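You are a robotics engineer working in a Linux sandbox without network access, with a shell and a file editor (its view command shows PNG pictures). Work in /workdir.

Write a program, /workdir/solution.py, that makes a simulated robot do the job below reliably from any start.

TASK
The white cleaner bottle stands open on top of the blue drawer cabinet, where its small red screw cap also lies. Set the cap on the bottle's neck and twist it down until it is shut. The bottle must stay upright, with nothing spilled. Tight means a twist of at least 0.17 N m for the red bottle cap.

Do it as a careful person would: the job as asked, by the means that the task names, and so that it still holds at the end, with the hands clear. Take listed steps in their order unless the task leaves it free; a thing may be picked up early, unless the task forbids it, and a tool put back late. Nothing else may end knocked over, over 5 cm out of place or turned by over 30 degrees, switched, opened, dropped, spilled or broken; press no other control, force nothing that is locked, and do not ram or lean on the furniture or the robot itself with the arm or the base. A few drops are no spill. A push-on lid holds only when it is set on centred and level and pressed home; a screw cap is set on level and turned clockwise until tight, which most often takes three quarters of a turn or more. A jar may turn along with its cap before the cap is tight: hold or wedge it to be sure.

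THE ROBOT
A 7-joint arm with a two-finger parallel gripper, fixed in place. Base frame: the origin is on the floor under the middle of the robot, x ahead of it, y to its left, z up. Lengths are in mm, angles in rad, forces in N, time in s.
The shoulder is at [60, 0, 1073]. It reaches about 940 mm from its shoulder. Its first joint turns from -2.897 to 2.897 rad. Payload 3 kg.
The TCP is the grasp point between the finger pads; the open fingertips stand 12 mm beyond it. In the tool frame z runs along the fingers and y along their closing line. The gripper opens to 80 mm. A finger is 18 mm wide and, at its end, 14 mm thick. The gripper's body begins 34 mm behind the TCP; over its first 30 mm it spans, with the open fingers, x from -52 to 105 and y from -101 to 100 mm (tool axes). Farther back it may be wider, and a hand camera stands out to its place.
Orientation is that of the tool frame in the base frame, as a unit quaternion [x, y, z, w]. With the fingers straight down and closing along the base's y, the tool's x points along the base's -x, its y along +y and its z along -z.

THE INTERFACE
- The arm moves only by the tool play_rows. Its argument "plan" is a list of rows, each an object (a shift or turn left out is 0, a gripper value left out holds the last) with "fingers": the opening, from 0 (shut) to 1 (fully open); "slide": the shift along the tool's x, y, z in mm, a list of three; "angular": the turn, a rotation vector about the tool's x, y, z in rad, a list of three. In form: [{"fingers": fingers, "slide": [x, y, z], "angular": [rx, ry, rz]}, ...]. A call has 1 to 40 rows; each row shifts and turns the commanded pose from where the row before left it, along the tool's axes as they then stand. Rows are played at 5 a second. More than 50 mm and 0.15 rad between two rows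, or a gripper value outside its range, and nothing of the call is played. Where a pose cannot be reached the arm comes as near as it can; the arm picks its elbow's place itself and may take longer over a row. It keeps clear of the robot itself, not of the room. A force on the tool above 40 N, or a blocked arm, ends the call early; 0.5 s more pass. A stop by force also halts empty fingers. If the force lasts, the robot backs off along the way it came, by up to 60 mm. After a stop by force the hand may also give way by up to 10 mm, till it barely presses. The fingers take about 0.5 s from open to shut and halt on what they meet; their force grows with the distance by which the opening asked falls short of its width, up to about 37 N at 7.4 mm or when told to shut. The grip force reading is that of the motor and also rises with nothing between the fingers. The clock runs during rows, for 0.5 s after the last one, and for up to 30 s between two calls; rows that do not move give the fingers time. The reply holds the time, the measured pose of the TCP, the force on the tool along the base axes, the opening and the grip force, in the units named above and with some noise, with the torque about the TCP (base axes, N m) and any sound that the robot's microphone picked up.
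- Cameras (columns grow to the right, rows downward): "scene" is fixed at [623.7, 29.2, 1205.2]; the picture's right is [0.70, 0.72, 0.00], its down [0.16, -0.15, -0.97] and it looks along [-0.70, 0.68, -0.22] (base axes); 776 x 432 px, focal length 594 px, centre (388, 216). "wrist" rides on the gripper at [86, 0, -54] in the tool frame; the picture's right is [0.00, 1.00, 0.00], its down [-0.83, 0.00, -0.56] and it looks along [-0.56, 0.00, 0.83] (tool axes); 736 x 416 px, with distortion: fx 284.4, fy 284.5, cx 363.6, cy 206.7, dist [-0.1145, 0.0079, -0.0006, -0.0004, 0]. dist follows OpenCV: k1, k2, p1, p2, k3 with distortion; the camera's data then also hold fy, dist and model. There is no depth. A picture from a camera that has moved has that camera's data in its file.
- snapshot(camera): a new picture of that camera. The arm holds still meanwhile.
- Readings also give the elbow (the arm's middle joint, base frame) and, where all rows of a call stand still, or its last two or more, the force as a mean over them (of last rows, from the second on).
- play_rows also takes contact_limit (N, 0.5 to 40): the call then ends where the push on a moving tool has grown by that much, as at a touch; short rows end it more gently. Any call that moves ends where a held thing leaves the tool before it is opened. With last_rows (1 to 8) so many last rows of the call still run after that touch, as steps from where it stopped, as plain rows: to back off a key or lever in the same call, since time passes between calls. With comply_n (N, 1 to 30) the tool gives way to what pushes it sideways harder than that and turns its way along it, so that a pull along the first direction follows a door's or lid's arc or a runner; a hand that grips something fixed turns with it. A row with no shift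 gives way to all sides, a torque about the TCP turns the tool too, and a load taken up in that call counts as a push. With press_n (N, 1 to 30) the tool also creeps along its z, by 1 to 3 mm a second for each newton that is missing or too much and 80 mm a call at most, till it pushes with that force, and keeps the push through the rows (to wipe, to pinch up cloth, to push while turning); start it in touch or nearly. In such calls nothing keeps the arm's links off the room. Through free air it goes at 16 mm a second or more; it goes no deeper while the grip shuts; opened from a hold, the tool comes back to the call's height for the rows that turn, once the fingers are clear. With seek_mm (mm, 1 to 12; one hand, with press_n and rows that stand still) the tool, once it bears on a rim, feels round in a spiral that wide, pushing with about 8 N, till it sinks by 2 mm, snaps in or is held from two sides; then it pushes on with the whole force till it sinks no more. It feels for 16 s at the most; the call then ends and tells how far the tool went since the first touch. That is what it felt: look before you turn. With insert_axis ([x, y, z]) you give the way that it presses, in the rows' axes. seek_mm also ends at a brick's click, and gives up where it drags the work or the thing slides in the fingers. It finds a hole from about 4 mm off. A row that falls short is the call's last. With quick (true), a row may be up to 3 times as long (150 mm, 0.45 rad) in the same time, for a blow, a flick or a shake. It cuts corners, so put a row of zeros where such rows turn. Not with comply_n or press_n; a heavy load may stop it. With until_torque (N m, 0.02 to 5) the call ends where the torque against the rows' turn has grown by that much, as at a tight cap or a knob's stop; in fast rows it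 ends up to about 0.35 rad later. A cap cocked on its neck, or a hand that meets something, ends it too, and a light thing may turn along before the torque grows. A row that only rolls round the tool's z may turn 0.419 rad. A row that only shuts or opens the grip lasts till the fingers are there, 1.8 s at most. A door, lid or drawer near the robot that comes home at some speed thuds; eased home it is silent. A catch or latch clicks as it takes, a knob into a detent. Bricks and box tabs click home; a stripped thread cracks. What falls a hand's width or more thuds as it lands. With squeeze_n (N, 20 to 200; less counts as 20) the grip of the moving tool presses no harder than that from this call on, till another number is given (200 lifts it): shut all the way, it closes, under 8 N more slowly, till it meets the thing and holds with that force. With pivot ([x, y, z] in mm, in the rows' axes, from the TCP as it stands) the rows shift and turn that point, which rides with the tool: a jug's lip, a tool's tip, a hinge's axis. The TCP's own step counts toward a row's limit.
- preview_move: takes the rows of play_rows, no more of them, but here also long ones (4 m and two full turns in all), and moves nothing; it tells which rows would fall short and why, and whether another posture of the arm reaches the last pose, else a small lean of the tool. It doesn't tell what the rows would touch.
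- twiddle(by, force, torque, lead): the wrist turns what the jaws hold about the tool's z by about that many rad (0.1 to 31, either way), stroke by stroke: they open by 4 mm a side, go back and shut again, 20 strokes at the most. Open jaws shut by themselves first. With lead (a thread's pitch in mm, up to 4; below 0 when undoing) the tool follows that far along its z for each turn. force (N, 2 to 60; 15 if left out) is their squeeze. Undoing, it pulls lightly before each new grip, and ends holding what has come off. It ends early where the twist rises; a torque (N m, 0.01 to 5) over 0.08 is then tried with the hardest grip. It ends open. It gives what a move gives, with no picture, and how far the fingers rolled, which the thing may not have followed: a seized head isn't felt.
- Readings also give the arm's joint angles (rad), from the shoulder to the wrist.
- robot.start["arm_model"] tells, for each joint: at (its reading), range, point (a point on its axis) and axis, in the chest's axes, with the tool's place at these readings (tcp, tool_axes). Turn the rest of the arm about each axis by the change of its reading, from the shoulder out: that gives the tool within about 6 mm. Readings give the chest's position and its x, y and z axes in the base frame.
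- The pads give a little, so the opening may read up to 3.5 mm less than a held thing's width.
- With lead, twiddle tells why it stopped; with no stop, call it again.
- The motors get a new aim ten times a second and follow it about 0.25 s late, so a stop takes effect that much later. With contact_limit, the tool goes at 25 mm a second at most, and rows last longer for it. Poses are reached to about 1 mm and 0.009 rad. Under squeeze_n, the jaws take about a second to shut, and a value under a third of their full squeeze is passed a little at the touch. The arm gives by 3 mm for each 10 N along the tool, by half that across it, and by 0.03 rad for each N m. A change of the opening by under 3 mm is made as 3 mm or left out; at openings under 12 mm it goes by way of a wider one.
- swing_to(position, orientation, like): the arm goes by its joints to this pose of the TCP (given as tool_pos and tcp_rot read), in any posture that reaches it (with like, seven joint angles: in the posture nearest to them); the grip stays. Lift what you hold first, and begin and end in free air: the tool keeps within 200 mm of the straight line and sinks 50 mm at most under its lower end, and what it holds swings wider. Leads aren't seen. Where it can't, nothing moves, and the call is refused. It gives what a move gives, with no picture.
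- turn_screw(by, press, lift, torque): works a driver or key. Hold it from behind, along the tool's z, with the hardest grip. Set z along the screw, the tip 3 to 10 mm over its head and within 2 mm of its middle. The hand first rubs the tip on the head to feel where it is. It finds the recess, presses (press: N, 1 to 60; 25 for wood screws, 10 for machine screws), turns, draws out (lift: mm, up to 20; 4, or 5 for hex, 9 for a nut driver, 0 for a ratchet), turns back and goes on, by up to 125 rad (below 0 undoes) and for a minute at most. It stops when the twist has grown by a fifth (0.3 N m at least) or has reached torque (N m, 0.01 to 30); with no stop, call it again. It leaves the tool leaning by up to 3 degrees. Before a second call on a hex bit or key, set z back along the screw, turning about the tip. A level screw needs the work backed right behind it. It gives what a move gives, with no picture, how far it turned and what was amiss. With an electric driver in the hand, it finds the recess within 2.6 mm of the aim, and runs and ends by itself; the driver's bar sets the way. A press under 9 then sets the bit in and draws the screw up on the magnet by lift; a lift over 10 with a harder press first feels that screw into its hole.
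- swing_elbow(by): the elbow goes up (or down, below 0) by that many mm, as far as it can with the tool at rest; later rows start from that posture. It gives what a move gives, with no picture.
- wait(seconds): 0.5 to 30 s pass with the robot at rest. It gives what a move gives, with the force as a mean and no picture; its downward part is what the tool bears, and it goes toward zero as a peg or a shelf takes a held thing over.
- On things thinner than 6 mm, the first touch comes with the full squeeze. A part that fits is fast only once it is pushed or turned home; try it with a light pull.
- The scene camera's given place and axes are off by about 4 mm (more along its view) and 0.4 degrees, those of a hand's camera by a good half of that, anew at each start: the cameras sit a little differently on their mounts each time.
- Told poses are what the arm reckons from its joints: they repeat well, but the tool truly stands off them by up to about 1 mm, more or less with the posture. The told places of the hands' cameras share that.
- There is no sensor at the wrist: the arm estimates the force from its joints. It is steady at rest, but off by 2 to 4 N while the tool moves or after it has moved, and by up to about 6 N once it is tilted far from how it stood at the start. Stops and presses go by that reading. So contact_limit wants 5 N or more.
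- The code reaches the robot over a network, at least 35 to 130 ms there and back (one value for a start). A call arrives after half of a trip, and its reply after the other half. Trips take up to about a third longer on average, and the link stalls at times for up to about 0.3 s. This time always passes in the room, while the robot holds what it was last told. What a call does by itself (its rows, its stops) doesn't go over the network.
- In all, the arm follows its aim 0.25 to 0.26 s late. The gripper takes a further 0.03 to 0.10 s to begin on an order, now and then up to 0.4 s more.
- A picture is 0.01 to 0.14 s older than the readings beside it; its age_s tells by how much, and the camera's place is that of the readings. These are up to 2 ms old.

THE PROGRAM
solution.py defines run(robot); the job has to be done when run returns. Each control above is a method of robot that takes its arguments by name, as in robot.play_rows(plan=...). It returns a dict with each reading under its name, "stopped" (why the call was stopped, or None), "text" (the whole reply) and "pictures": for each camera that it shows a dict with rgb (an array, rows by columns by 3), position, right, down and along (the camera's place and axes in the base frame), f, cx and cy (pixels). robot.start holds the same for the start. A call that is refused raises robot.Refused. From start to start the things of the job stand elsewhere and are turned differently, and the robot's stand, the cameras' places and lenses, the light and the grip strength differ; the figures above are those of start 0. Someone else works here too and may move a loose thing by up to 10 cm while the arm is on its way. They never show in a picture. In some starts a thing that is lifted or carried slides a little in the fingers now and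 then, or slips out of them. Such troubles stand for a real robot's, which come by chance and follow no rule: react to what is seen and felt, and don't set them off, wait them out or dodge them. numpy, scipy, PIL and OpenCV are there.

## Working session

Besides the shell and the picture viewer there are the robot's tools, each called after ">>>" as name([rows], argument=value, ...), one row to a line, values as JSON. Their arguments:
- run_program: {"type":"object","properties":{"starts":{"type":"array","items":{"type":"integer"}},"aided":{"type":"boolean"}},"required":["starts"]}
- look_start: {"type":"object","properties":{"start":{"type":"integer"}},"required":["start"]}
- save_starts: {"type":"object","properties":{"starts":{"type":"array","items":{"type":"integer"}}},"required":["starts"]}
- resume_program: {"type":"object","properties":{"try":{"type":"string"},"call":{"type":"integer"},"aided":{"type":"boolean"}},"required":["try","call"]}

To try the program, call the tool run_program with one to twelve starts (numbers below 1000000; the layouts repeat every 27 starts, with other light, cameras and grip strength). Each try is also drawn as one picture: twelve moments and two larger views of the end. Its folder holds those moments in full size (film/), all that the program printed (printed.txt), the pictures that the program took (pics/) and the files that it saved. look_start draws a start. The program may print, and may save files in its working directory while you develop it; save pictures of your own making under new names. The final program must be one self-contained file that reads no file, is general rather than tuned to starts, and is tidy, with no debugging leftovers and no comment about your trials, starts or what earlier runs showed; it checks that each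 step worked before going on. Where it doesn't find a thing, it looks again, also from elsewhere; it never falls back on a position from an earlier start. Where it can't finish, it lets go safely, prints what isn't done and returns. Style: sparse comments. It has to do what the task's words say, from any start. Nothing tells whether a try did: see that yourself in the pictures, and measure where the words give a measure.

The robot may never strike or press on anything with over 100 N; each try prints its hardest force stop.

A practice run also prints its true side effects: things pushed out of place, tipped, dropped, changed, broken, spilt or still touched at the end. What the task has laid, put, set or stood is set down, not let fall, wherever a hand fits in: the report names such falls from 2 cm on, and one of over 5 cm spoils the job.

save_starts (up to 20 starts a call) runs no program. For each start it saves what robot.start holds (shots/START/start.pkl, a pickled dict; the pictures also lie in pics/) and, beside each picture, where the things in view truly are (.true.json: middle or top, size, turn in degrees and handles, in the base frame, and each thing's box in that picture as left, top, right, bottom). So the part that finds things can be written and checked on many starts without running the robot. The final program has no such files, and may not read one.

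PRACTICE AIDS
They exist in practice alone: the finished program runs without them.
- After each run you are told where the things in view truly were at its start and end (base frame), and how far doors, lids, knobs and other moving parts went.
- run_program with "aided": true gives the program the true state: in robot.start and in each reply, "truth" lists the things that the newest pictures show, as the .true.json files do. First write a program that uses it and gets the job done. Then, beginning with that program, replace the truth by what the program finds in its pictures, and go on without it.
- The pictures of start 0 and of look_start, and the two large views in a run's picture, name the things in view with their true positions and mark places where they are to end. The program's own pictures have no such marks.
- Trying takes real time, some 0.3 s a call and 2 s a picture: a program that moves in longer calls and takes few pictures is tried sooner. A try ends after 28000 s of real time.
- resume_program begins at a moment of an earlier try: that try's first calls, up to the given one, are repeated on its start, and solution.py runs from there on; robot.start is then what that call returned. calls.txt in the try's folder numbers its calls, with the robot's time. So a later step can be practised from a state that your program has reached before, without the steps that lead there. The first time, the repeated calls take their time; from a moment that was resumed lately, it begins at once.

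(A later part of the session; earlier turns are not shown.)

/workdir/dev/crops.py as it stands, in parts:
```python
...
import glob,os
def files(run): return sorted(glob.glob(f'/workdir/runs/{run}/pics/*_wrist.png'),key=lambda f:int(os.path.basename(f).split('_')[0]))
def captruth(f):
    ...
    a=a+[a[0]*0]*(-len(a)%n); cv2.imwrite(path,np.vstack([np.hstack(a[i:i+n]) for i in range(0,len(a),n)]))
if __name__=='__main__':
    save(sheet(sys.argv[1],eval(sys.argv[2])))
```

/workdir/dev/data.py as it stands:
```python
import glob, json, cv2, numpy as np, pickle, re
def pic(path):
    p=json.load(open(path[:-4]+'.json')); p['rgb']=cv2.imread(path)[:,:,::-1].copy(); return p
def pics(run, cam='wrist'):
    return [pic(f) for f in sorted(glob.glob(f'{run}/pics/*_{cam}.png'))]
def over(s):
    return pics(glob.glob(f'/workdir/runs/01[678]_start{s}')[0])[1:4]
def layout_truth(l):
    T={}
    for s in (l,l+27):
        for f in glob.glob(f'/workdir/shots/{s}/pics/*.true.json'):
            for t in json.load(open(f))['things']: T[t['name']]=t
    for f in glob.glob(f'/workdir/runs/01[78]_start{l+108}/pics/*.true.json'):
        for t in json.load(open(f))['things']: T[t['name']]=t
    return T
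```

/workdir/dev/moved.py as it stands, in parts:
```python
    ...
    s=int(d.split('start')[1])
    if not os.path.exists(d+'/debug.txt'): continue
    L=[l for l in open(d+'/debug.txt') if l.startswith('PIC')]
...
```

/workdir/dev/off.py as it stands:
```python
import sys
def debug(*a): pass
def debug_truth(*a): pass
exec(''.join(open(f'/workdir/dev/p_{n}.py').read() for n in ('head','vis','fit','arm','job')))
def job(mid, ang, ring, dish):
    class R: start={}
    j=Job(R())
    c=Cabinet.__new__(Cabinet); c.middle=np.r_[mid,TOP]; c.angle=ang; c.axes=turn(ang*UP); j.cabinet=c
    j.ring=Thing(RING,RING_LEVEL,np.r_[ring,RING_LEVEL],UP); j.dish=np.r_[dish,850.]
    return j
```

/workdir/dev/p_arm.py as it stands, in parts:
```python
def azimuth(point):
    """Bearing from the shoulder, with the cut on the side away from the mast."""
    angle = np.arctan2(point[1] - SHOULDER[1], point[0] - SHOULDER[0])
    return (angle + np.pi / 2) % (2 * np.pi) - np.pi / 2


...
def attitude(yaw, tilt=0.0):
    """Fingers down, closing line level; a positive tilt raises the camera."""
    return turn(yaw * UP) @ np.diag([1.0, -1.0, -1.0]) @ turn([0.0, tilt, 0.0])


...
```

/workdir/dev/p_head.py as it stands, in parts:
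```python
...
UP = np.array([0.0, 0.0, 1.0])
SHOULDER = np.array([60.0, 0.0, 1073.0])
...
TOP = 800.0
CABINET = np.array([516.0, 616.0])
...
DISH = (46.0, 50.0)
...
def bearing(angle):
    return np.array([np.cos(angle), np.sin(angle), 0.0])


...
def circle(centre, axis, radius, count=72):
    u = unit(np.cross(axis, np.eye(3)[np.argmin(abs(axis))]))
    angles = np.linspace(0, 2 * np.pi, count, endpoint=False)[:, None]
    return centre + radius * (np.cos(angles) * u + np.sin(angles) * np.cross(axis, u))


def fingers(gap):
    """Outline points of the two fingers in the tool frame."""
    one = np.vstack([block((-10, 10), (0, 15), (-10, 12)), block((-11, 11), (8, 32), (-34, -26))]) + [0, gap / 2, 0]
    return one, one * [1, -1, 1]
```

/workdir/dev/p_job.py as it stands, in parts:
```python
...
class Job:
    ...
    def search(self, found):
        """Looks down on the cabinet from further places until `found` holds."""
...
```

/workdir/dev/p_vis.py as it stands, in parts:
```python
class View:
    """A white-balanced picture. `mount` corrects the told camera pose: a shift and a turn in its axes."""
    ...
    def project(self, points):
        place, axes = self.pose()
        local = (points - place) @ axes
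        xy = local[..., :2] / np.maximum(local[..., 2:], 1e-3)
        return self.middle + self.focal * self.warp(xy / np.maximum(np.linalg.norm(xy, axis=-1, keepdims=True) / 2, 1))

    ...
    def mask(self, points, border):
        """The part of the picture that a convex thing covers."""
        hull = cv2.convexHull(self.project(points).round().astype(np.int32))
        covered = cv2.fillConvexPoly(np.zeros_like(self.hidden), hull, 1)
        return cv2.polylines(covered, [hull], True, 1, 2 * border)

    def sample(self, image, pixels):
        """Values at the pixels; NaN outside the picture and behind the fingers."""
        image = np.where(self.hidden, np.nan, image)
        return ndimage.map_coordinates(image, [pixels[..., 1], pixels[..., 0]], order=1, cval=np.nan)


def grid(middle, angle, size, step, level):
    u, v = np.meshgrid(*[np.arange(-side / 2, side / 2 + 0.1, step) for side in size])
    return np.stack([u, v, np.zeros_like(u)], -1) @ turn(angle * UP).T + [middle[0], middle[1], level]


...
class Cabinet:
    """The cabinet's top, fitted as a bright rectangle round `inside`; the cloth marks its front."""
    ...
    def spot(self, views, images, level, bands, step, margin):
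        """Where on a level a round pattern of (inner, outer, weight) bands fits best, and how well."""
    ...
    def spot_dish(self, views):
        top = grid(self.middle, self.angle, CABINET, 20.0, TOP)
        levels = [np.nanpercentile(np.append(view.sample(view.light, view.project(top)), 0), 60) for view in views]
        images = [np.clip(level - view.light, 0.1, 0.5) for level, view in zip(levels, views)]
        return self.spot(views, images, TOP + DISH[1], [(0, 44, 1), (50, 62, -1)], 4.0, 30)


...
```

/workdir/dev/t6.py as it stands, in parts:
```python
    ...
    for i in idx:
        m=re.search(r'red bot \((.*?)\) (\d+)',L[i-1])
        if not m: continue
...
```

```bash
cd /workdir && cat > dev/t_dish.py <<'EOF'
import sys,glob,re,json,numpy as np
sys.path.insert(0,'/workdir/dev')
from off import *
from data import *
from multiprocessing import Pool
def new_dish(self, views):
    top = grid(self.middle, self.angle, CABINET - 10, 20.0, TOP)
    images=[]
    for view in views:
        pixels=view.project(top)
        level=np.nanpercentile(np.append(view.sample(view.light, pixels), 0), 60)
        images.append(np.where(view.mask(top.reshape(-1,3),0), np.clip(level - view.light, 0.1, 0.5), np.nan))
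    return self.spot(views, images, TOP + DISH[1], [(0, 44, 1), (50, 62, -1)], 4.0, 30)
def one(d):
    L=[l for l in open(d+'/debug.txt') if l.startswith('PIC')]
    m=[re.search(r'steel d \((.*?)\)',l) for l in L]; m=[x for x in m if x]
    if not m: return d,None
    true=np.array([float(x) for x in m[0].group(1).split()])
    fs=sorted(glob.glob(d+'/pics/*_wrist.png'))[1:]
    V=[]
    for f in fs:
        p=pic(f); v=View(p,np.zeros(6)); v.f=f
        # tool pose from the camera's
        V.append(v)
    info=[]
    for l in L:
        mm=re.match(r'PIC \S+ \(\[(.*?)\] (\S+) (\S+)\)',l)
        place=np.array([float(x) for x in mm.group(1).split(',')]); ax=attitude(float(mm.group(2)),float(mm.group(3)))
        c=re.search(r'red bot \((.*?)\)',l); cz=float(c.group(1).split()[2]) if c else 808
        info.append((place,ax,cz))
    views=[]
    for place,ax,cz in info:
        cam=place+ax@[86,0,-54]
        v=min(V,key=lambda v:np.linalg.norm(v.told_place-cam))
        if cz<816 and v not in views:
            for finger in fingers(80 if len(views)<7 else 48): v.hidden|=v.mask(place+finger@ax.T,8)
            views.append(v)
    inside=views[0].told_place.copy(); inside=np.r_[SHOULDER[:2],0]+650*bearing(azimuth(info[1][0]))
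    cab=Cabinet(views[:3],inside)
    out=[]
    for i in range(6,len(views)+1):
        w=views[max(i-5,0):i]
        a,sa=cab.spot_dish(w); b,sb=new_dish(cab,w)
        out.append((round(np.linalg.norm((a-true)[:2])),round(sa,2),round(np.linalg.norm((b-true)[:2])),round(sb,2)))
    a,sa=new_dish(cab,views[:6])
    return d,(round(cab.score,2),round(np.linalg.norm((a-true)[:2])),round(sa,2)),out
if __name__=='__main__':
    D=[d for d in sorted(glob.glob('/workdir/runs/0[23]*_start*')) if d.split('/')[-1][:3] in ('022','024','026','029','030')]
    with Pool(4) as p:
        for r in p.imap(one,D): print(r[0].split('/')[-1],r[1],' '.join(f'{a}/{b:.2f}>{c}/{d:.2f}'.replace('0.','.') for a,b,c,d in r[2][:22]) if r[1] else '')
EOF
nproc; time python dev/t_dish.py 2>&1 | cut -c1-420
```

```text
2
022_start1 (np.float64(0.95), 4, np.float64(0.18)) 4/.19>4/.19 12/.18>12/.18 12/.19>12/.19 12/.19>12/.19
022_start2 (np.float64(0.9), 9, np.float64(0.17)) 15/.13>9/.17 19/.15>5/.17 295/.19>5/.17 19/.16>5/.18 16/.17>5/.18
022_start24 (np.float64(0.97), 2, np.float64(0.24)) 2/.24>2/.24 2/.21>2/.22 2/.20>2/.21 4/.20>4/.21 253/.22>35/.20
022_start3 (np.float64(0.95), 7, np.float64(0.18)) 3/.19>3/.18 3/.19>3/.18 3/.20>6/.19 9/.21>9/.21
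022_start4 (np.float64(0.93), 6, np.float64(0.21)) 6/.23>6/.21 7/.22>6/.21 419/.19>6/.23 2/.18>2/.23 2/.16>2/.23
022_start5 (np.float64(0.98), 4, np.float64(0.15)) 8/.17>8/.16 4/.17>4/.17 3/.19>3/.19 9/.20>9/.20 11/.21>11/.21
022_start7 (np.float64(0.92), 14, np.float64(0.21)) 23/.20>14/.20 23/.19>10/.19 30/.19>11/.20 30/.19>11/.20 36/.22>36/.22 8/.23>6/.22 8/.25>8/.24 8/.25>8/.24 8/.25>8/.24 8/.21>8/.22 19/.18>8/.21 20/.17>13/.20 20/.17>13/.20
022_start8 (np.float64(0.94), 11, np.float64(0.2)) 14/.21>11/.20 9/.21>9/.21 13/.22>9/.21 13/.22>9/.22
024_start10 (np.float64(0.97), 2, np.float64(0.21)) 2/.22>2/.21 4/.23>4/.21 10/.24>10/.23 10/.24>10/.23
024_start11 (np.float64(0.95), 53, np.float64(0.2)) 8/.15>53/.20 31/.15>53/.20 31/.16>53/.20 29/.14>53/.20
024_start13 (np.float64(0.97), 4, np.float64(0.22)) 5/.23>4/.22 1/.22>1/.22 1/.23>1/.23 1/.23>1/.23
024_start14 (np.float64(0.98), 3, np.float64(0.19)) 3/.20>3/.19 3/.20>5/.20 321/.22>5/.20 5/.20>5/.20
024_start5 (np.float64(0.99), 4, np.float64(0.15)) 8/.16>8/.16 4/.17>4/.17 3/.19>3/.19 8/.20>8/.20
024_start9 (np.float64(0.9), 22, np.float64(0.18)) 14/.12>22/.18 581/.15>22/.16 318/.24>30/.17 19/.13>42/.16
026_start11 (np.float64(0.95), 52, np.float64(0.2)) 31/.15>52/.20 31/.15>52/.20 31/.16>52/.20 30/.14>52/.20 31/.14>57/.21
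026_start13 (np.float64(0.97), 5, np.float64(0.22)) 5/.23>5/.22 1/.23>1/.22 3/.23>6/.23 3/.23>6/.23
026_start15 (np.float64(0.98), 6, np.float64(0.2)) 6/.22>6/.21 8/.22>12/.22 8/.23>8/.23 8/.23>8/.23 14/.24>14/.24 17/.25>17/.25 14/.23>3/.25 14/.24>14/.24 14/.24>14/.24 14/.24>14/.24 14/.24>14/.24 8/.25>14/.24 6/.20>3/.21 6/.20>3/.21 6/.20>3/.21
026_start16 (np.float64(0.98), 5, np.float64(0.21)) 5/.21>5/.21 11/.21>11/.21 11/.22>11/.22 11/.22>11/.22
026_start22 (np.float64(0.95), 3, np.float64(0.2)) 3/.21>3/.21 3/.21>3/.21 3/.22>3/.21 3/.22>3/.21 3/.21>3/.21 3/.19>3/.19 3/.21>3/.21
026_start5 (np.float64(0.99), 4, np.float64(0.15)) 8/.16>4/.16 4/.17>4/.17 3/.18>3/.18 9/.20>9/.20
029_start15 (np.float64(0.98), 8, np.float64(0.2)) 8/.21>8/.21 8/.22>11/.22 8/.23>8/.23 8/.23>8/.23 14/.21>14/.24 11/.21>11/.24 14/.21>2/.25 14/.21>2/.25 14/.21>2/.25
029_start18 (np.float64(0.97), 7, np.float64(0.21)) 7/.21>7/.21 3/.21>3/.20 459/.23>3/.22 459/.23>3/.22
029_start19 (np.float64(0.92), 10, np.float64(0.16)) 14/.14>10/.16 14/.16>10/.16 14/.17>7/.16 15/.17>15/.17
029_start20 (np.float64(0.88), 8, np.float64(0.2)) 10/.17>8/.20 8/.17>8/.20 301/.22>8/.20 8/.17>8/.21
029_start21 (np.float64(0.93), 8, np.float64(0.17)) 8/.18>8/.17 8/.18>8/.18 3/.17>8/.18 3/.19>8/.20
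029_start23 (np.float64(0.94), 34, np.float64(0.18)) 17/.13>34/.18 19/.13>11/.16 538/.13>11/.16 538/.13>38/.16
029_start24 (np.float64(0.96), 2, np.float64(0.24)) 2/.24>2/.24 2/.21>2/.22 2/.20>2/.21 4/.20>4/.21 239/.19>2/.20 239/.19>14/.19 17/.18>16/.19 19/.18>16/.19 19/.18>16/.19
029_start7 (np.float64(0.93), 15, np.float64(0.21)) 15/.19>15/.20 15/.19>10/.19 32/.19>10/.20 32/.19>10/.20
030_start0 (np.float64(0.97), 4, np.float64(0.21)) 8/.22>4/.21 8/.22>8/.21 8/.23>10/.22 10/.23>10/.22 4/.24>10/.23 490/.22>4/.26 440/.18>1/.26 8/.17>1/.26 8/.17>1/.26 89/.19>89/.19 371/.11>387/.06 371/.11>387/.06
030_start1 (np.float64(0.95), 5, np.float64(0.18)) 5/.19>5/.19 12/.18>12/.17 12/.19>12/.19 12/.19>12/.19 7/.19>7/.19 13/.21>13/.21 7/.18>2/.23 7/.18>2/.23 7/.18>2/.23 7/.15>5/.18 467/.13>7/.17 301/.14>164/.22 51/.14>51/.17 51/.14>51/.17 210/.16>50/.21
030_start2 (np.float64(0.9), 9, np.float64(0.17)) 15/.13>9/.17 19/.15>5/.17 298/.20>5/.17 19/.17>5/.18 16/.17>5/.17 15/.17>5/.17 13/.10>9/.16 13/.10>9/.16 13/.10>9/.16 484/.13>9/.16 273/.12>13/.17 11/.18>9/.18 11/.18>9/.18 11/.18>9/.18 11/.18>9/.18 343/.22>4/.19 343/.19>63/.16 343/.19>63/.16 493/.18>63/.16 349/.09>85/.15 222/.11>91/.16 222/.11>95/.17
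030_start25 (np.float64(0.98), 1, np.float64(0.21)) 1/.22>3/.21 6/.21>6/.20 7/.20>6/.21 7/.20>6/.21 7/.20>11/.21 7/.20>11/.21 5/.23>3/.24 9/.18>3/.24 9/.18>3/.24 9/.18>3/.24 7/.14>3/.24 90/.16>90/.16 88/.19>88/.19 88/.19>88/.19 88/.19>88/.19 89/.19>89/.19 40/.12>321/.06
real	0m42.868s
user	1m19.159s
sys	0m3.432s
```

```bash
cd /workdir && python - <<'EOF'
import re
s=open('dev/t_dish.py').read()
s=s.replace("def new_dish(self, views):","def new_dish(self, views, fill=np.nan):").replace("0.1, 0.5), np.nan))","0.1, 0.5), np.minimum(np.clip(level - view.light, 0.1, 0.5), fill)))")
s=s.replace("a,sa=cab.spot_dish(w); b,sb=new_dish(cab,w)","a,sa=new_dish(cab,w,0.3); b,sb=new_dish(cab,w,0.2)").replace("a,sa=new_dish(cab,views[:6])","a,sa=new_dish(cab,views[:6],0.25)")
s=s.replace("(round(cab.score,2),round(np.linalg.norm((a-true)[:2])),round(sa,2))","(round(np.linalg.norm((a-true)[:2])),float(round(sa,2)))")
open('dev/t_dish2.py','w').write(s)
EOF
time python dev/t_dish2.py 2>&1 | cut -c1-420
```

```text
022_start1 (4, 0.19) 4/.19>4/.19 12/.18>12/.18 12/.19>12/.19 12/.19>12/.19
022_start2 (15, 0.14) 15/.14>15/.15 15/.16>15/.17 15/.17>15/.18 15/.17>13/.18 13/.18>13/.19
022_start24 (2, 0.24) 2/.24>2/.24 2/.21>2/.22 2/.21>2/.21 4/.21>4/.21 4/.19>4/.19
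022_start3 (3, 0.18) 3/.19>3/.19 3/.19>3/.19 6/.19>6/.20 9/.21>9/.21
022_start4 (6, 0.23) 6/.23>6/.23 6/.22>6/.23 6/.19>2/.19 2/.18>2/.18 2/.16>2/.16
022_start5 (4, 0.15) 8/.16>8/.17 4/.17>4/.17 3/.19>3/.19 9/.20>9/.20 11/.21>11/.21
022_start7 (23, 0.19) 23/.19>23/.18 23/.18>23/.18 33/.19>33/.18 33/.19>33/.18 36/.22>36/.22 8/.23>6/.23 8/.24>8/.25 8/.24>8/.25 8/.24>8/.25 8/.21>8/.22 13/.19>13/.20 16/.18>13/.18 16/.18>13/.18
022_start8 (14, 0.21) 14/.21>9/.21 9/.21>9/.21 13/.22>9/.22 9/.23>9/.23
024_start10 (2, 0.22) 2/.22>2/.22 4/.22>4/.22 10/.23>10/.23 10/.23>10/.23
024_start11 (64, 0.13) 58/.10>58/.12 52/.10>52/.13 31/.11>54/.12 29/.10>54/.11
024_start13 (5, 0.23) 5/.23>5/.23 1/.23>1/.23 1/.24>1/.24 1/.24>1/.24
024_start14 (3, 0.19) 3/.20>3/.20 3/.20>3/.20 5/.20>5/.20 5/.20>5/.20
024_start5 (4, 0.15) 8/.16>8/.16 4/.17>4/.17 3/.19>3/.19 8/.20>8/.20
024_start9 (54, 0.14) 50/.14>46/.15 46/.14>42/.16 30/.15>34/.17 43/.15>43/.17
026_start11 (59, 0.12) 55/.10>59/.12 52/.10>55/.13 31/.11>54/.12 30/.10>54/.11 26/.11>31/.13
026_start13 (5, 0.23) 5/.23>5/.23 1/.23>1/.24 1/.24>1/.25 1/.24>1/.25
026_start15 (6, 0.21) 6/.21>6/.21 8/.22>8/.22 8/.23>8/.23 8/.23>8/.23 14/.24>14/.24 17/.25>17/.25 14/.23>14/.23 14/.24>14/.24 14/.24>14/.24 14/.24>14/.24 14/.24>14/.24 14/.24>14/.24 6/.20>6/.20 6/.20>6/.20 6/.20>6/.20
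026_start16 (5, 0.21) 5/.21>5/.21 11/.21>11/.21 11/.22>11/.22 11/.22>11/.22
026_start22 (3, 0.21) 3/.21>3/.21 3/.21>3/.21 3/.21>3/.21 3/.21>3/.21 3/.21>3/.21 3/.19>3/.19 3/.21>3/.21
026_start5 (4, 0.15) 8/.16>8/.16 4/.17>4/.17 3/.18>3/.18 9/.20>9/.20
029_start15 (8, 0.21) 6/.21>6/.21 8/.22>8/.22 8/.23>8/.23 8/.23>8/.23 14/.21>14/.21 14/.21>14/.21 14/.21>14/.21 14/.21>14/.21 14/.21>14/.21
029_start18 (7, 0.21) 7/.21>7/.21 3/.21>3/.21 3/.22>3/.22 3/.22>3/.22
029_start19 (14, 0.14) 14/.14>14/.14 14/.16>14/.17 14/.18>14/.18 15/.18>15/.19
029_start20 (13, 0.17) 13/.17>13/.18 8/.18>8/.19 8/.19>8/.20 8/.18>4/.20
029_start21 (8, 0.17) 8/.18>8/.18 8/.18>8/.18 3/.18>3/.18 3/.19>3/.19
029_start23 (56, 0.14) 56/.14>56/.15 40/.12>44/.13 42/.13>42/.15 38/.13>40/.15
029_start24 (2, 0.24) 2/.24>2/.24 2/.21>2/.22 2/.21>2/.21 4/.21>4/.21 5/.20>2/.20 14/.19>14/.19 14/.19>14/.20 16/.19>16/.20 16/.19>16/.20
029_start7 (22, 0.19) 22/.19>22/.18 22/.18>22/.18 32/.18>38/.18 32/.18>38/.18
030_start0 (8, 0.21) 8/.21>8/.21 8/.22>8/.21 8/.22>8/.22 10/.22>10/.22 10/.23>10/.23 8/.20>8/.19 4/.17>4/.17 4/.17>4/.17 4/.17>4/.17 89/.19>89/.19 445/.07>387/.06 445/.07>387/.06
030_start1 (5, 0.18) 5/.19>5/.19 12/.18>12/.18 12/.19>12/.19 12/.19>12/.19 7/.19>7/.19 13/.21>13/.21 7/.17>7/.17 7/.17>7/.17 7/.17>7/.17 7/.15>11/.15 47/.10>11/.09 49/.10>11/.08 51/.12>53/.12 51/.12>53/.12 51/.11>149/.11
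030_start2 (15, 0.14) 15/.14>15/.15 15/.16>15/.17 15/.17>15/.18 15/.17>13/.18 13/.18>9/.19 11/.17>9/.18 11/.11>8/.11 11/.11>8/.11 11/.11>8/.11 21/.08>13/.09 11/.07>4/.08 9/.19>4/.20 9/.19>4/.20 9/.19>4/.20 9/.19>4/.20 8/.12>8/.12 67/.14>67/.15 78/.09>65/.10 493/.09>276/.08 84/.08>83/.08 88/.09>89/.09 96/.07>93/.07
030_start25 (1, 0.22) 1/.22>1/.22 6/.21>6/.21 7/.20>7/.20 7/.20>7/.20 7/.20>7/.20 7/.20>7/.20 5/.23>5/.23 7/.18>7/.18 7/.18>7/.18 7/.18>7/.18 7/.13>11/.13 90/.16>90/.16 88/.19>88/.19 88/.19>88/.19 88/.19>88/.19 89/.19>89/.19 27/.09>226/.05
real	0m36.746s
user	1m9.492s
sys	0m2.452s
```

```bash
cd /workdir && python - <<'EOF'
import cv2,glob,numpy as np
rows=[]
for d in ('026_start11','024_start9','029_start23'):
    fs=sorted(glob.glob(f'runs/{d}/pics/*_wrist.png'))
    rows.append(np.hstack([cv2.imread(fs[i]) for i in (2,5)]))
cv2.imwrite('/tmp/a.png',np.vstack(rows))
EOF
```

```text
(no output)
```

View /tmp/a.png

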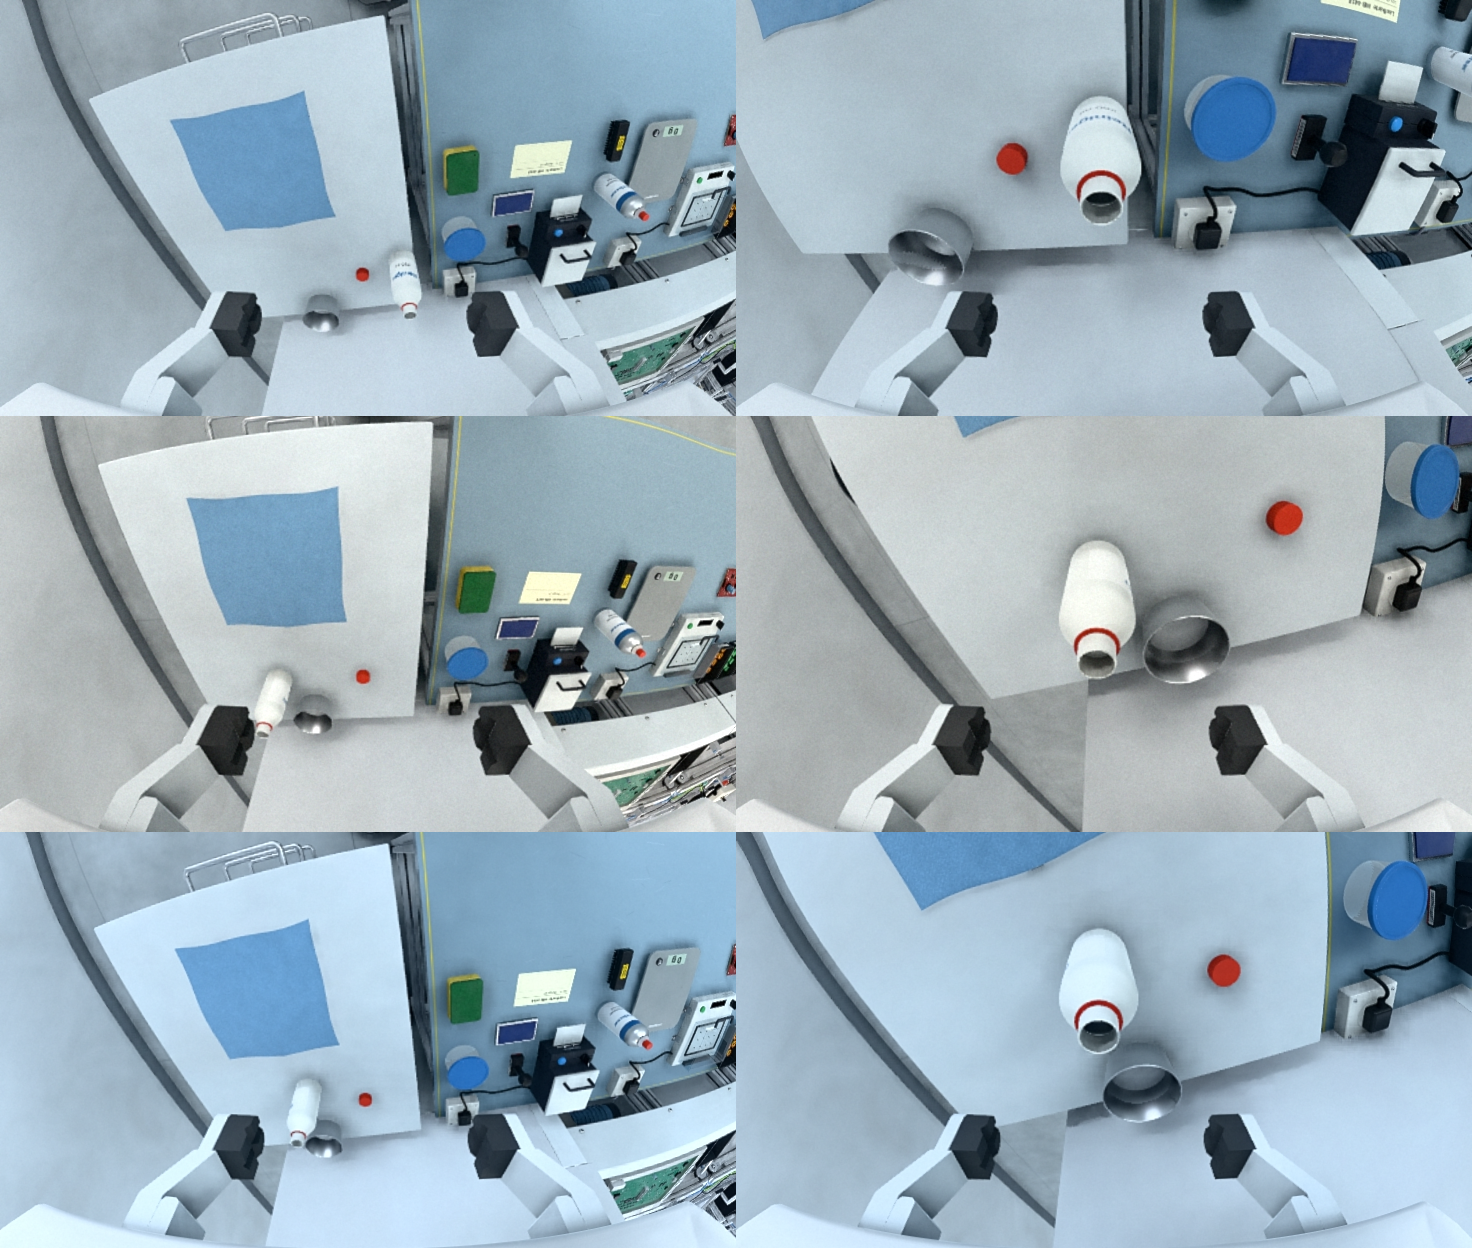

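```bash
cd /workdir && python - <<'EOF'
s=open('dev/t_dish.py').read()
s=s.replace("def new_dish(self, views):","def new_dish(self, views, h=50):").replace("view.mask(top.reshape(-1,3),0)","view.mask(np.vstack([top, top + h * UP]).reshape(-1,3),0)")
s=s.replace("a,sa=cab.spot_dish(w); b,sb=new_dish(cab,w)","a,sa=new_dish(cab,w,50); b,sb=new_dish(cab,w,70)")
s=s.replace("(round(cab.score,2),round(np.linalg.norm((a-true)[:2])),round(sa,2))","(round(np.linalg.norm((a-true)[:2])),float(round(sa,2)))")
open('dev/t_dish2.py','w').write(s)
EOF
time python dev/t_dish2.py 2>&1 | cut -c1-420 | grep -v "start\(1\|3\|5\|8\|10\|13\|14\|15\|16\|22\|21\) (.*\(022\|024\|026\)" | grep "start\(2\|4\|7\|9\|11\|18\|20\|23\|24\) \|^030"
```

```text
022_start2 (15, 0.13) 15/.13>15/.13 541/.15>19/.15 298/.22>509/.19 19/.16>19/.16 312/.18>16/.17
022_start24 (2, 0.24) 2/.24>2/.24 385/.24>2/.21 385/.24>2/.20 4/.20>4/.20 252/.24>253/.22
022_start4 (6, 0.23) 6/.23>6/.23 7/.22>7/.22 6/.19>388/.20 388/.19>2/.18 2/.16>2/.16
022_start7 (16, 0.2) 23/.19>23/.19 23/.19>23/.19 30/.19>30/.19 30/.19>30/.19 36/.22>36/.22 8/.22>433/.23 8/.24>8/.24 8/.24>8/.24 8/.24>8/.24 428/.22>8/.21 428/.22>428/.20 426/.20>20/.17 426/.20>20/.17
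024_start11 (8, 0.17) 8/.17>7/.15 11/.18>7/.15 11/.22>11/.16 11/.22>11/.16
024_start9 (19, 0.11) 23/.12>14/.12 315/.13>581/.15 315/.24>318/.24 22/.12>19/.13
026_start11 (8, 0.17) 8/.17>33/.14 8/.18>33/.15 12/.21>12/.16 12/.21>6/.16 12/.24>12/.16
029_start18 (7, 0.21) 7/.21>7/.21 3/.21>3/.21 459/.23>459/.23 459/.23>459/.23
029_start20 (8, 0.17) 10/.17>10/.17 8/.17>8/.17 298/.23>301/.22 8/.17>8/.17
029_start23 (74, 0.12) 35/.12>17/.13 565/.18>19/.12 565/.18>524/.15 565/.18>524/.15
029_start24 (2, 0.24) 2/.24>2/.24 2/.21>2/.21 381/.20>2/.20 4/.20>4/.20 5/.19>239/.19 14/.18>239/.19 17/.18>17/.18 19/.18>19/.18 19/.18>19/.18
029_start7 (15, 0.2) 22/.19>22/.19 15/.19>15/.19 32/.19>32/.19 32/.19>32/.19
030_start0 (4, 0.23) 4/.23>4/.23 5/.22>5/.22 10/.23>10/.23 10/.23>10/.23 4/.24>4/.24 482/.25>490/.22 438/.22>440/.18 368/.19>8/.17 367/.19>8/.17 89/.19>89/.19 437/.12>445/.12 437/.12>445/.12
030_start1 (5, 0.18) 5/.19>5/.19 12/.18>12/.18 12/.19>12/.19 12/.19>12/.19 7/.19>7/.19 13/.21>13/.21 7/.18>7/.18 7/.18>7/.18 7/.18>7/.18 504/.22>506/.16 508/.22>466/.14 508/.19>301/.14 508/.19>47/.14 508/.19>47/.14 341/.23>341/.23
030_start2 (15, 0.13) 19/.13>19/.13 539/.16>19/.15 298/.22>298/.20 19/.17>19/.17 16/.17>16/.17 303/.18>248/.17 276/.15>530/.13 276/.15>530/.13 276/.15>530/.13 276/.15>530/.13 276/.16>273/.12 11/.18>11/.18 11/.18>11/.18 511/.19>11/.18 511/.19>11/.18 346/.22>343/.22 343/.21>343/.19 511/.25>511/.20 463/.17>466/.17 224/.17>356/.11 222/.17>327/.17 222/.19>327/.17
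030_start25 (1, 0.22) 1/.22>1/.22 6/.21>6/.21 6/.21>1/.21 6/.21>1/.21 11/.21>9/.20 484/.23>9/.21 3/.24>3/.24 9/.18>9/.18 9/.18>9/.18 9/.18>9/.18 7/.14>7/.14 377/.18>90/.16 88/.19>88/.19 88/.19>88/.19 88/.19>88/.19 89/.19>89/.19 29/.13>29/.13
real	0m40.684s
user	1m16.514s
sys	0m1.942s
```

```bash
cd /workdir && python - <<'EOF'
s=open('dev/t_dish.py').read()
s=s.replace("def one(d):",'''def two(self, views):
    top = grid(self.middle, self.angle, CABINET - 10, 20.0, TOP)
    rough, score = new_dish(self, views)
    levels = [np.nanpercentile(np.append(view.sample(view.light, view.project(top)), 0), 60) for view in views]
    images = [np.where(view.mask(np.vstack([top.reshape(-1,3), circle(rough, UP, 110)]),0), np.clip(level - view.light, 0.1, 0.5), np.nan) for level, view in zip(levels, views)]
    images = [np.where(view.mask(circle(rough, UP, 115),0), np.clip(level - view.light, 0.1, 0.5), np.nan) for level, view in zip(levels, views)]
    return self.spot(views, images, TOP + DISH[1], [(0, 44, 1), (50, 62, -1)], 4.0, 30)
def one(d):''')
s=s.replace("a,sa=cab.spot_dish(w); b,sb=new_dish(cab,w)","a,sa=new_dish(cab,w); b,sb=two(cab,w)")
s=s.replace("(round(cab.score,2),round(np.linalg.norm((a-true)[:2])),round(sa,2))","(np.round((a-true)[:2]).tolist(),float(round(sa,2)))")
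open('dev/t_dish2.py','w').write(s)
EOF
time python dev/t_dish2.py 2>&1 | cut -c1-420 | grep "start\(2\|7\|9\|11\|23\|24\) \|^030"
```

```text
022_start2 ([-2.0, 9.0], 0.17) 9/.17>15/.13 5/.17>19/.15 5/.17>19/.16 5/.18>19/.16 5/.18>16/.17
022_start24 ([1.0, -1.0], 0.24) 2/.24>2/.24 2/.22>2/.21 2/.21>2/.20 4/.21>4/.20 35/.20>4/.18
022_start7 ([-6.0, -12.0], 0.21) 14/.20>23/.19 10/.19>23/.19 11/.20>30/.19 11/.20>30/.19 36/.22>36/.22 6/.22>8/.22 8/.24>8/.24 8/.24>8/.24 8/.24>8/.24 8/.22>8/.22 8/.21>13/.19 13/.20>20/.18 13/.20>20/.18
024_start11 ([-41.0, -34.0], 0.2) 53/.20>7/.14 53/.20>24/.13 53/.20>19/.14 53/.20>19/.14
024_start9 ([2.0, -22.0], 0.18) 22/.18>14/.12 22/.16>15/.13 30/.17>18/.14 42/.16>19/.13
026_start11 ([-40.0, -34.0], 0.2) 52/.20>7/.14 52/.20>25/.13 52/.20>20/.14 52/.20>16/.15 57/.21>16/.16
029_start23 ([-7.0, -33.0], 0.18) 34/.18>17/.13 11/.16>19/.13 11/.16>37/.12 38/.16>21/.12
029_start24 ([1.0, -1.0], 0.24) 2/.24>2/.24 2/.22>2/.21 2/.21>2/.20 4/.21>4/.20 2/.20>5/.19 14/.19>14/.18 16/.19>17/.18 16/.19>19/.18 16/.19>19/.18
029_start7 ([-9.0, -12.0], 0.21) 15/.20>22/.19 10/.19>15/.19 10/.20>32/.19 10/.20>32/.19
030_start0 ([1.0, -4.0], 0.21) 4/.21>4/.23 8/.21>5/.22 10/.22>10/.23 10/.22>10/.23 10/.23>4/.24 4/.26>8/.20 1/.26>8/.17 1/.26>8/.17 1/.26>8/.17 89/.19>89/.19 387/.06>50/.07 387/.06>50/.07
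030_start1 ([4.0, -2.0], 0.18) 5/.19>5/.19 12/.17>12/.18 12/.19>12/.19 12/.19>12/.19 7/.19>7/.19 13/.21>13/.21 2/.23>7/.18 2/.23>7/.18 2/.23>7/.18 5/.18>7/.15 7/.17>58/.12 164/.22>64/.27 51/.17>47/.14 51/.17>47/.14 50/.21>118/.15
030_start2 ([2.0, 9.0], 0.17) 9/.17>19/.13 5/.17>19/.15 5/.17>19/.16 5/.18>19/.17 5/.17>16/.17 5/.17>15/.17 9/.16>13/.10 9/.16>13/.10 9/.16>13/.10 9/.16>21/.09 13/.17>18/.08 9/.18>11/.18 9/.18>11/.18 9/.18>11/.18 9/.18>11/.18 4/.19>8/.14 63/.16>47/.16 63/.16>97/.09 63/.16>84/.06 85/.15>23/.08 91/.16>14/.09 95/.17>45/.08
030_start25 ([-1.0, 1.0], 0.21) 3/.21>1/.22 6/.20>6/.21 6/.21>6/.21 6/.21>6/.21 11/.21>11/.21 11/.21>11/.21 3/.24>3/.24 3/.24>9/.18 3/.24>9/.18 3/.24>9/.18 3/.24>7/.14 90/.16>90/.16 88/.19>88/.19 88/.19>88/.19 88/.19>88/.19 89/.19>89/.19 321/.06>345/.08
real	0m47.137s
user	1m27.852s
sys	0m3.031s
```

```bash
cd /workdir && python dev/sum.py 020 | cut -c1-300; python dev/sum.py 023 | cut -c1-300;  python dev/sum.py 026 | cut -c1-400; python dev/sum.py 022 | cut -c1-300
```

```text
start5 G s w t23 t23 t23 t23 t23 t23 t23 t23 t23 t23 t23 t23 P [C@153s>414,705 t0] G s t24 t24 t24 t24 t14 Traceback (most recent call last):
  File "<frozen runpy>", line 203, in _run_module_as_main
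  File "<frozen runpy>", line 88, in _run_code
    
start9 G t25 t25 t25 t25 t25 t25 t25 t25 t25 t25 t15 Traceback (most recent call last):
  File "<frozen runpy>", line 203, in _run_module_as_main
  File "<frozen runpy>", line 88, in _run_code
    
start10 G t15 Traceback (most recent call last):
  File "<frozen runpy>", line 203, in _run_module_as_main
  File "<frozen runpy>", line 88, in _run_code
    
start11 G s t15 Traceback (most recent call last):
  File "<frozen runpy>", line 203, in _run_module_as_main
  File "<frozen runpy>", line 88, in _run_code
    
start13 G t15 Traceback (most recent call last):
  File "<frozen runpy>", line 203, in _run_module_as_main
  File "<frozen runpy>", line 88, in _run_code
    
start14 G t24 t24 t24 t24 t24 t24 t24 t24 t15 Traceback (most recent call last):
  File "<frozen runpy>", line 203, in _run_module_as_main
  File "<frozen runpy>", line 88, in _run_code
    
start5 G w s t23 t23 t23 t24 t23 t14 | | g.01/.03 (230) g.03/.20 (247) g.19/.08 (260) g.22/.30 (263) H | g.21/.01 (262) g.27/.06 (263) g.23/.40 (263) | g.13/.17 (263) H | g.24/.12 (263) | g.20/.20 (263) | OK
start11 G s t15 H [B@99s>120,738 t0] | | g.02/.00 (235) g.11/.16 (251) g.22/.15 (262) | g.20/.30 (263) H | g.23/.16 (263) | g.19/.28 (264) | g.26/.32 (264) | OK
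start13 G t15 | | g.00/.08 (233) g.14/.11 (250) g.23/.29 (261) | g.27/.16 (263) | g.16/-.03 (262) g.13/-.13 (263) g.01/.21 (263) g.13/.05 (263) g.26/.01 (263) g.17/.07 (262) STOP( stopped in row 4: the force on the tool pass) g.13/.20 (263) H | g.26/.24 (263) | g.22/.33 (262) | OK
start15 G STOP( stopped in row 8: the held thing left the to) LOST G STOP( stopped in row 5: the held thing left the to) [C@73s>268,587 t178] LOST G Not done: there is no room to put the cap down
The hand could not be taken clear: there is no room to put the cap down
start16 G t24 t25 t15 | | g-.27/-.10 (232) g.08/-.12 (249) g.21/.17 (261) | g.14/.12 (261) g.23/.34 (262) | g.21/.13 (262) H | g.20/.34 (262) | g.23/.14 (263) [B@458s>141,678 t0] | g.20/.01 (263) g.26/.18 (263) H | OK
start22 G t25 LOST P [C@84s>359,662 t0] G t24 t25 t24 t25 t25 t15 H [B@196s>68,769 t0] | | g.04/.05 (234) g.12/.05 (250) g.22/.24 (262) | g.18/.35 (263) | g.22/.20 (262) H | OK
start1 G t15 | | g.10/(.40 g.24/(.10 g.21/(-1.30 | OK
start2 G s t26 t26 t26 t15 | | g.20/(-1.30 g.15/(-.10 g.22/(-1.40 | OK
start3 G s t15 | | g.04/(-.60 g.24/(.30 g.15/(-.80 g.07/(-.30 | g.11/(3.50 | g.15/(.40 g.18/(-2.30 g.02/(-1.60 g.28/(-.50 | OK
start4 G s t25 t24 t25 t15 | | g.15/(-2.70 g.16/(1.70 | g.12/(-.20 g.21/(-1.80 g.16/(1.70 g.17/(.10 | g.19/(.40 | OK
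start5 G s t24 t25 t15 | | g.09/(-3.50 g.18/(1.30 g.12/(.60 g.12/(-2.80 | g.06/(-.80 g.15/(-3.50 g.15/(-3.10 g-.04/(2.20 g.16/(-.90 | g.10/(-3.80 g.05/(-.80 g.10/(-1.70 g.22/(-1.40 | g.09/(-3.80 g.24/(1.50 | OK
start7 G STOP( stopped in row 6: the held thing left the to) LOST G STOP( stopped in row 9: the held thing left the to) [C@74s>160,663 t0] LOST G s t25 t15 | | g.07/(2.60 g.25/(-.50 g.18/(-1.30 g.22/(.50 | OK
start8 G s t25 t15 | | g.15/(1.70 g.20/(1.70 g.16/(-3.70 g.15/(-.20 g.12/(-2.00 | g.22/(-.60 | OK
start24 G s t26 t25 t15 | | g.17/(.60 | g.20/(-2.00 g-.05/(.60 | g.11/(-.30 | g.24/(-1.50 | OKTraceback (most recent call last):
  File "/workdir/dev/sum.py", line 22, in <module>
    elif l.startswith('touch'): ev.append('t%.0f'%float(re.findall(r'\[(.*?)\]',l)[1].split(',')[2]))
                                                        ~~~~~~~~~~~~~~~~~~~~~~~~~~^^^
IndexError: list index out of range
```

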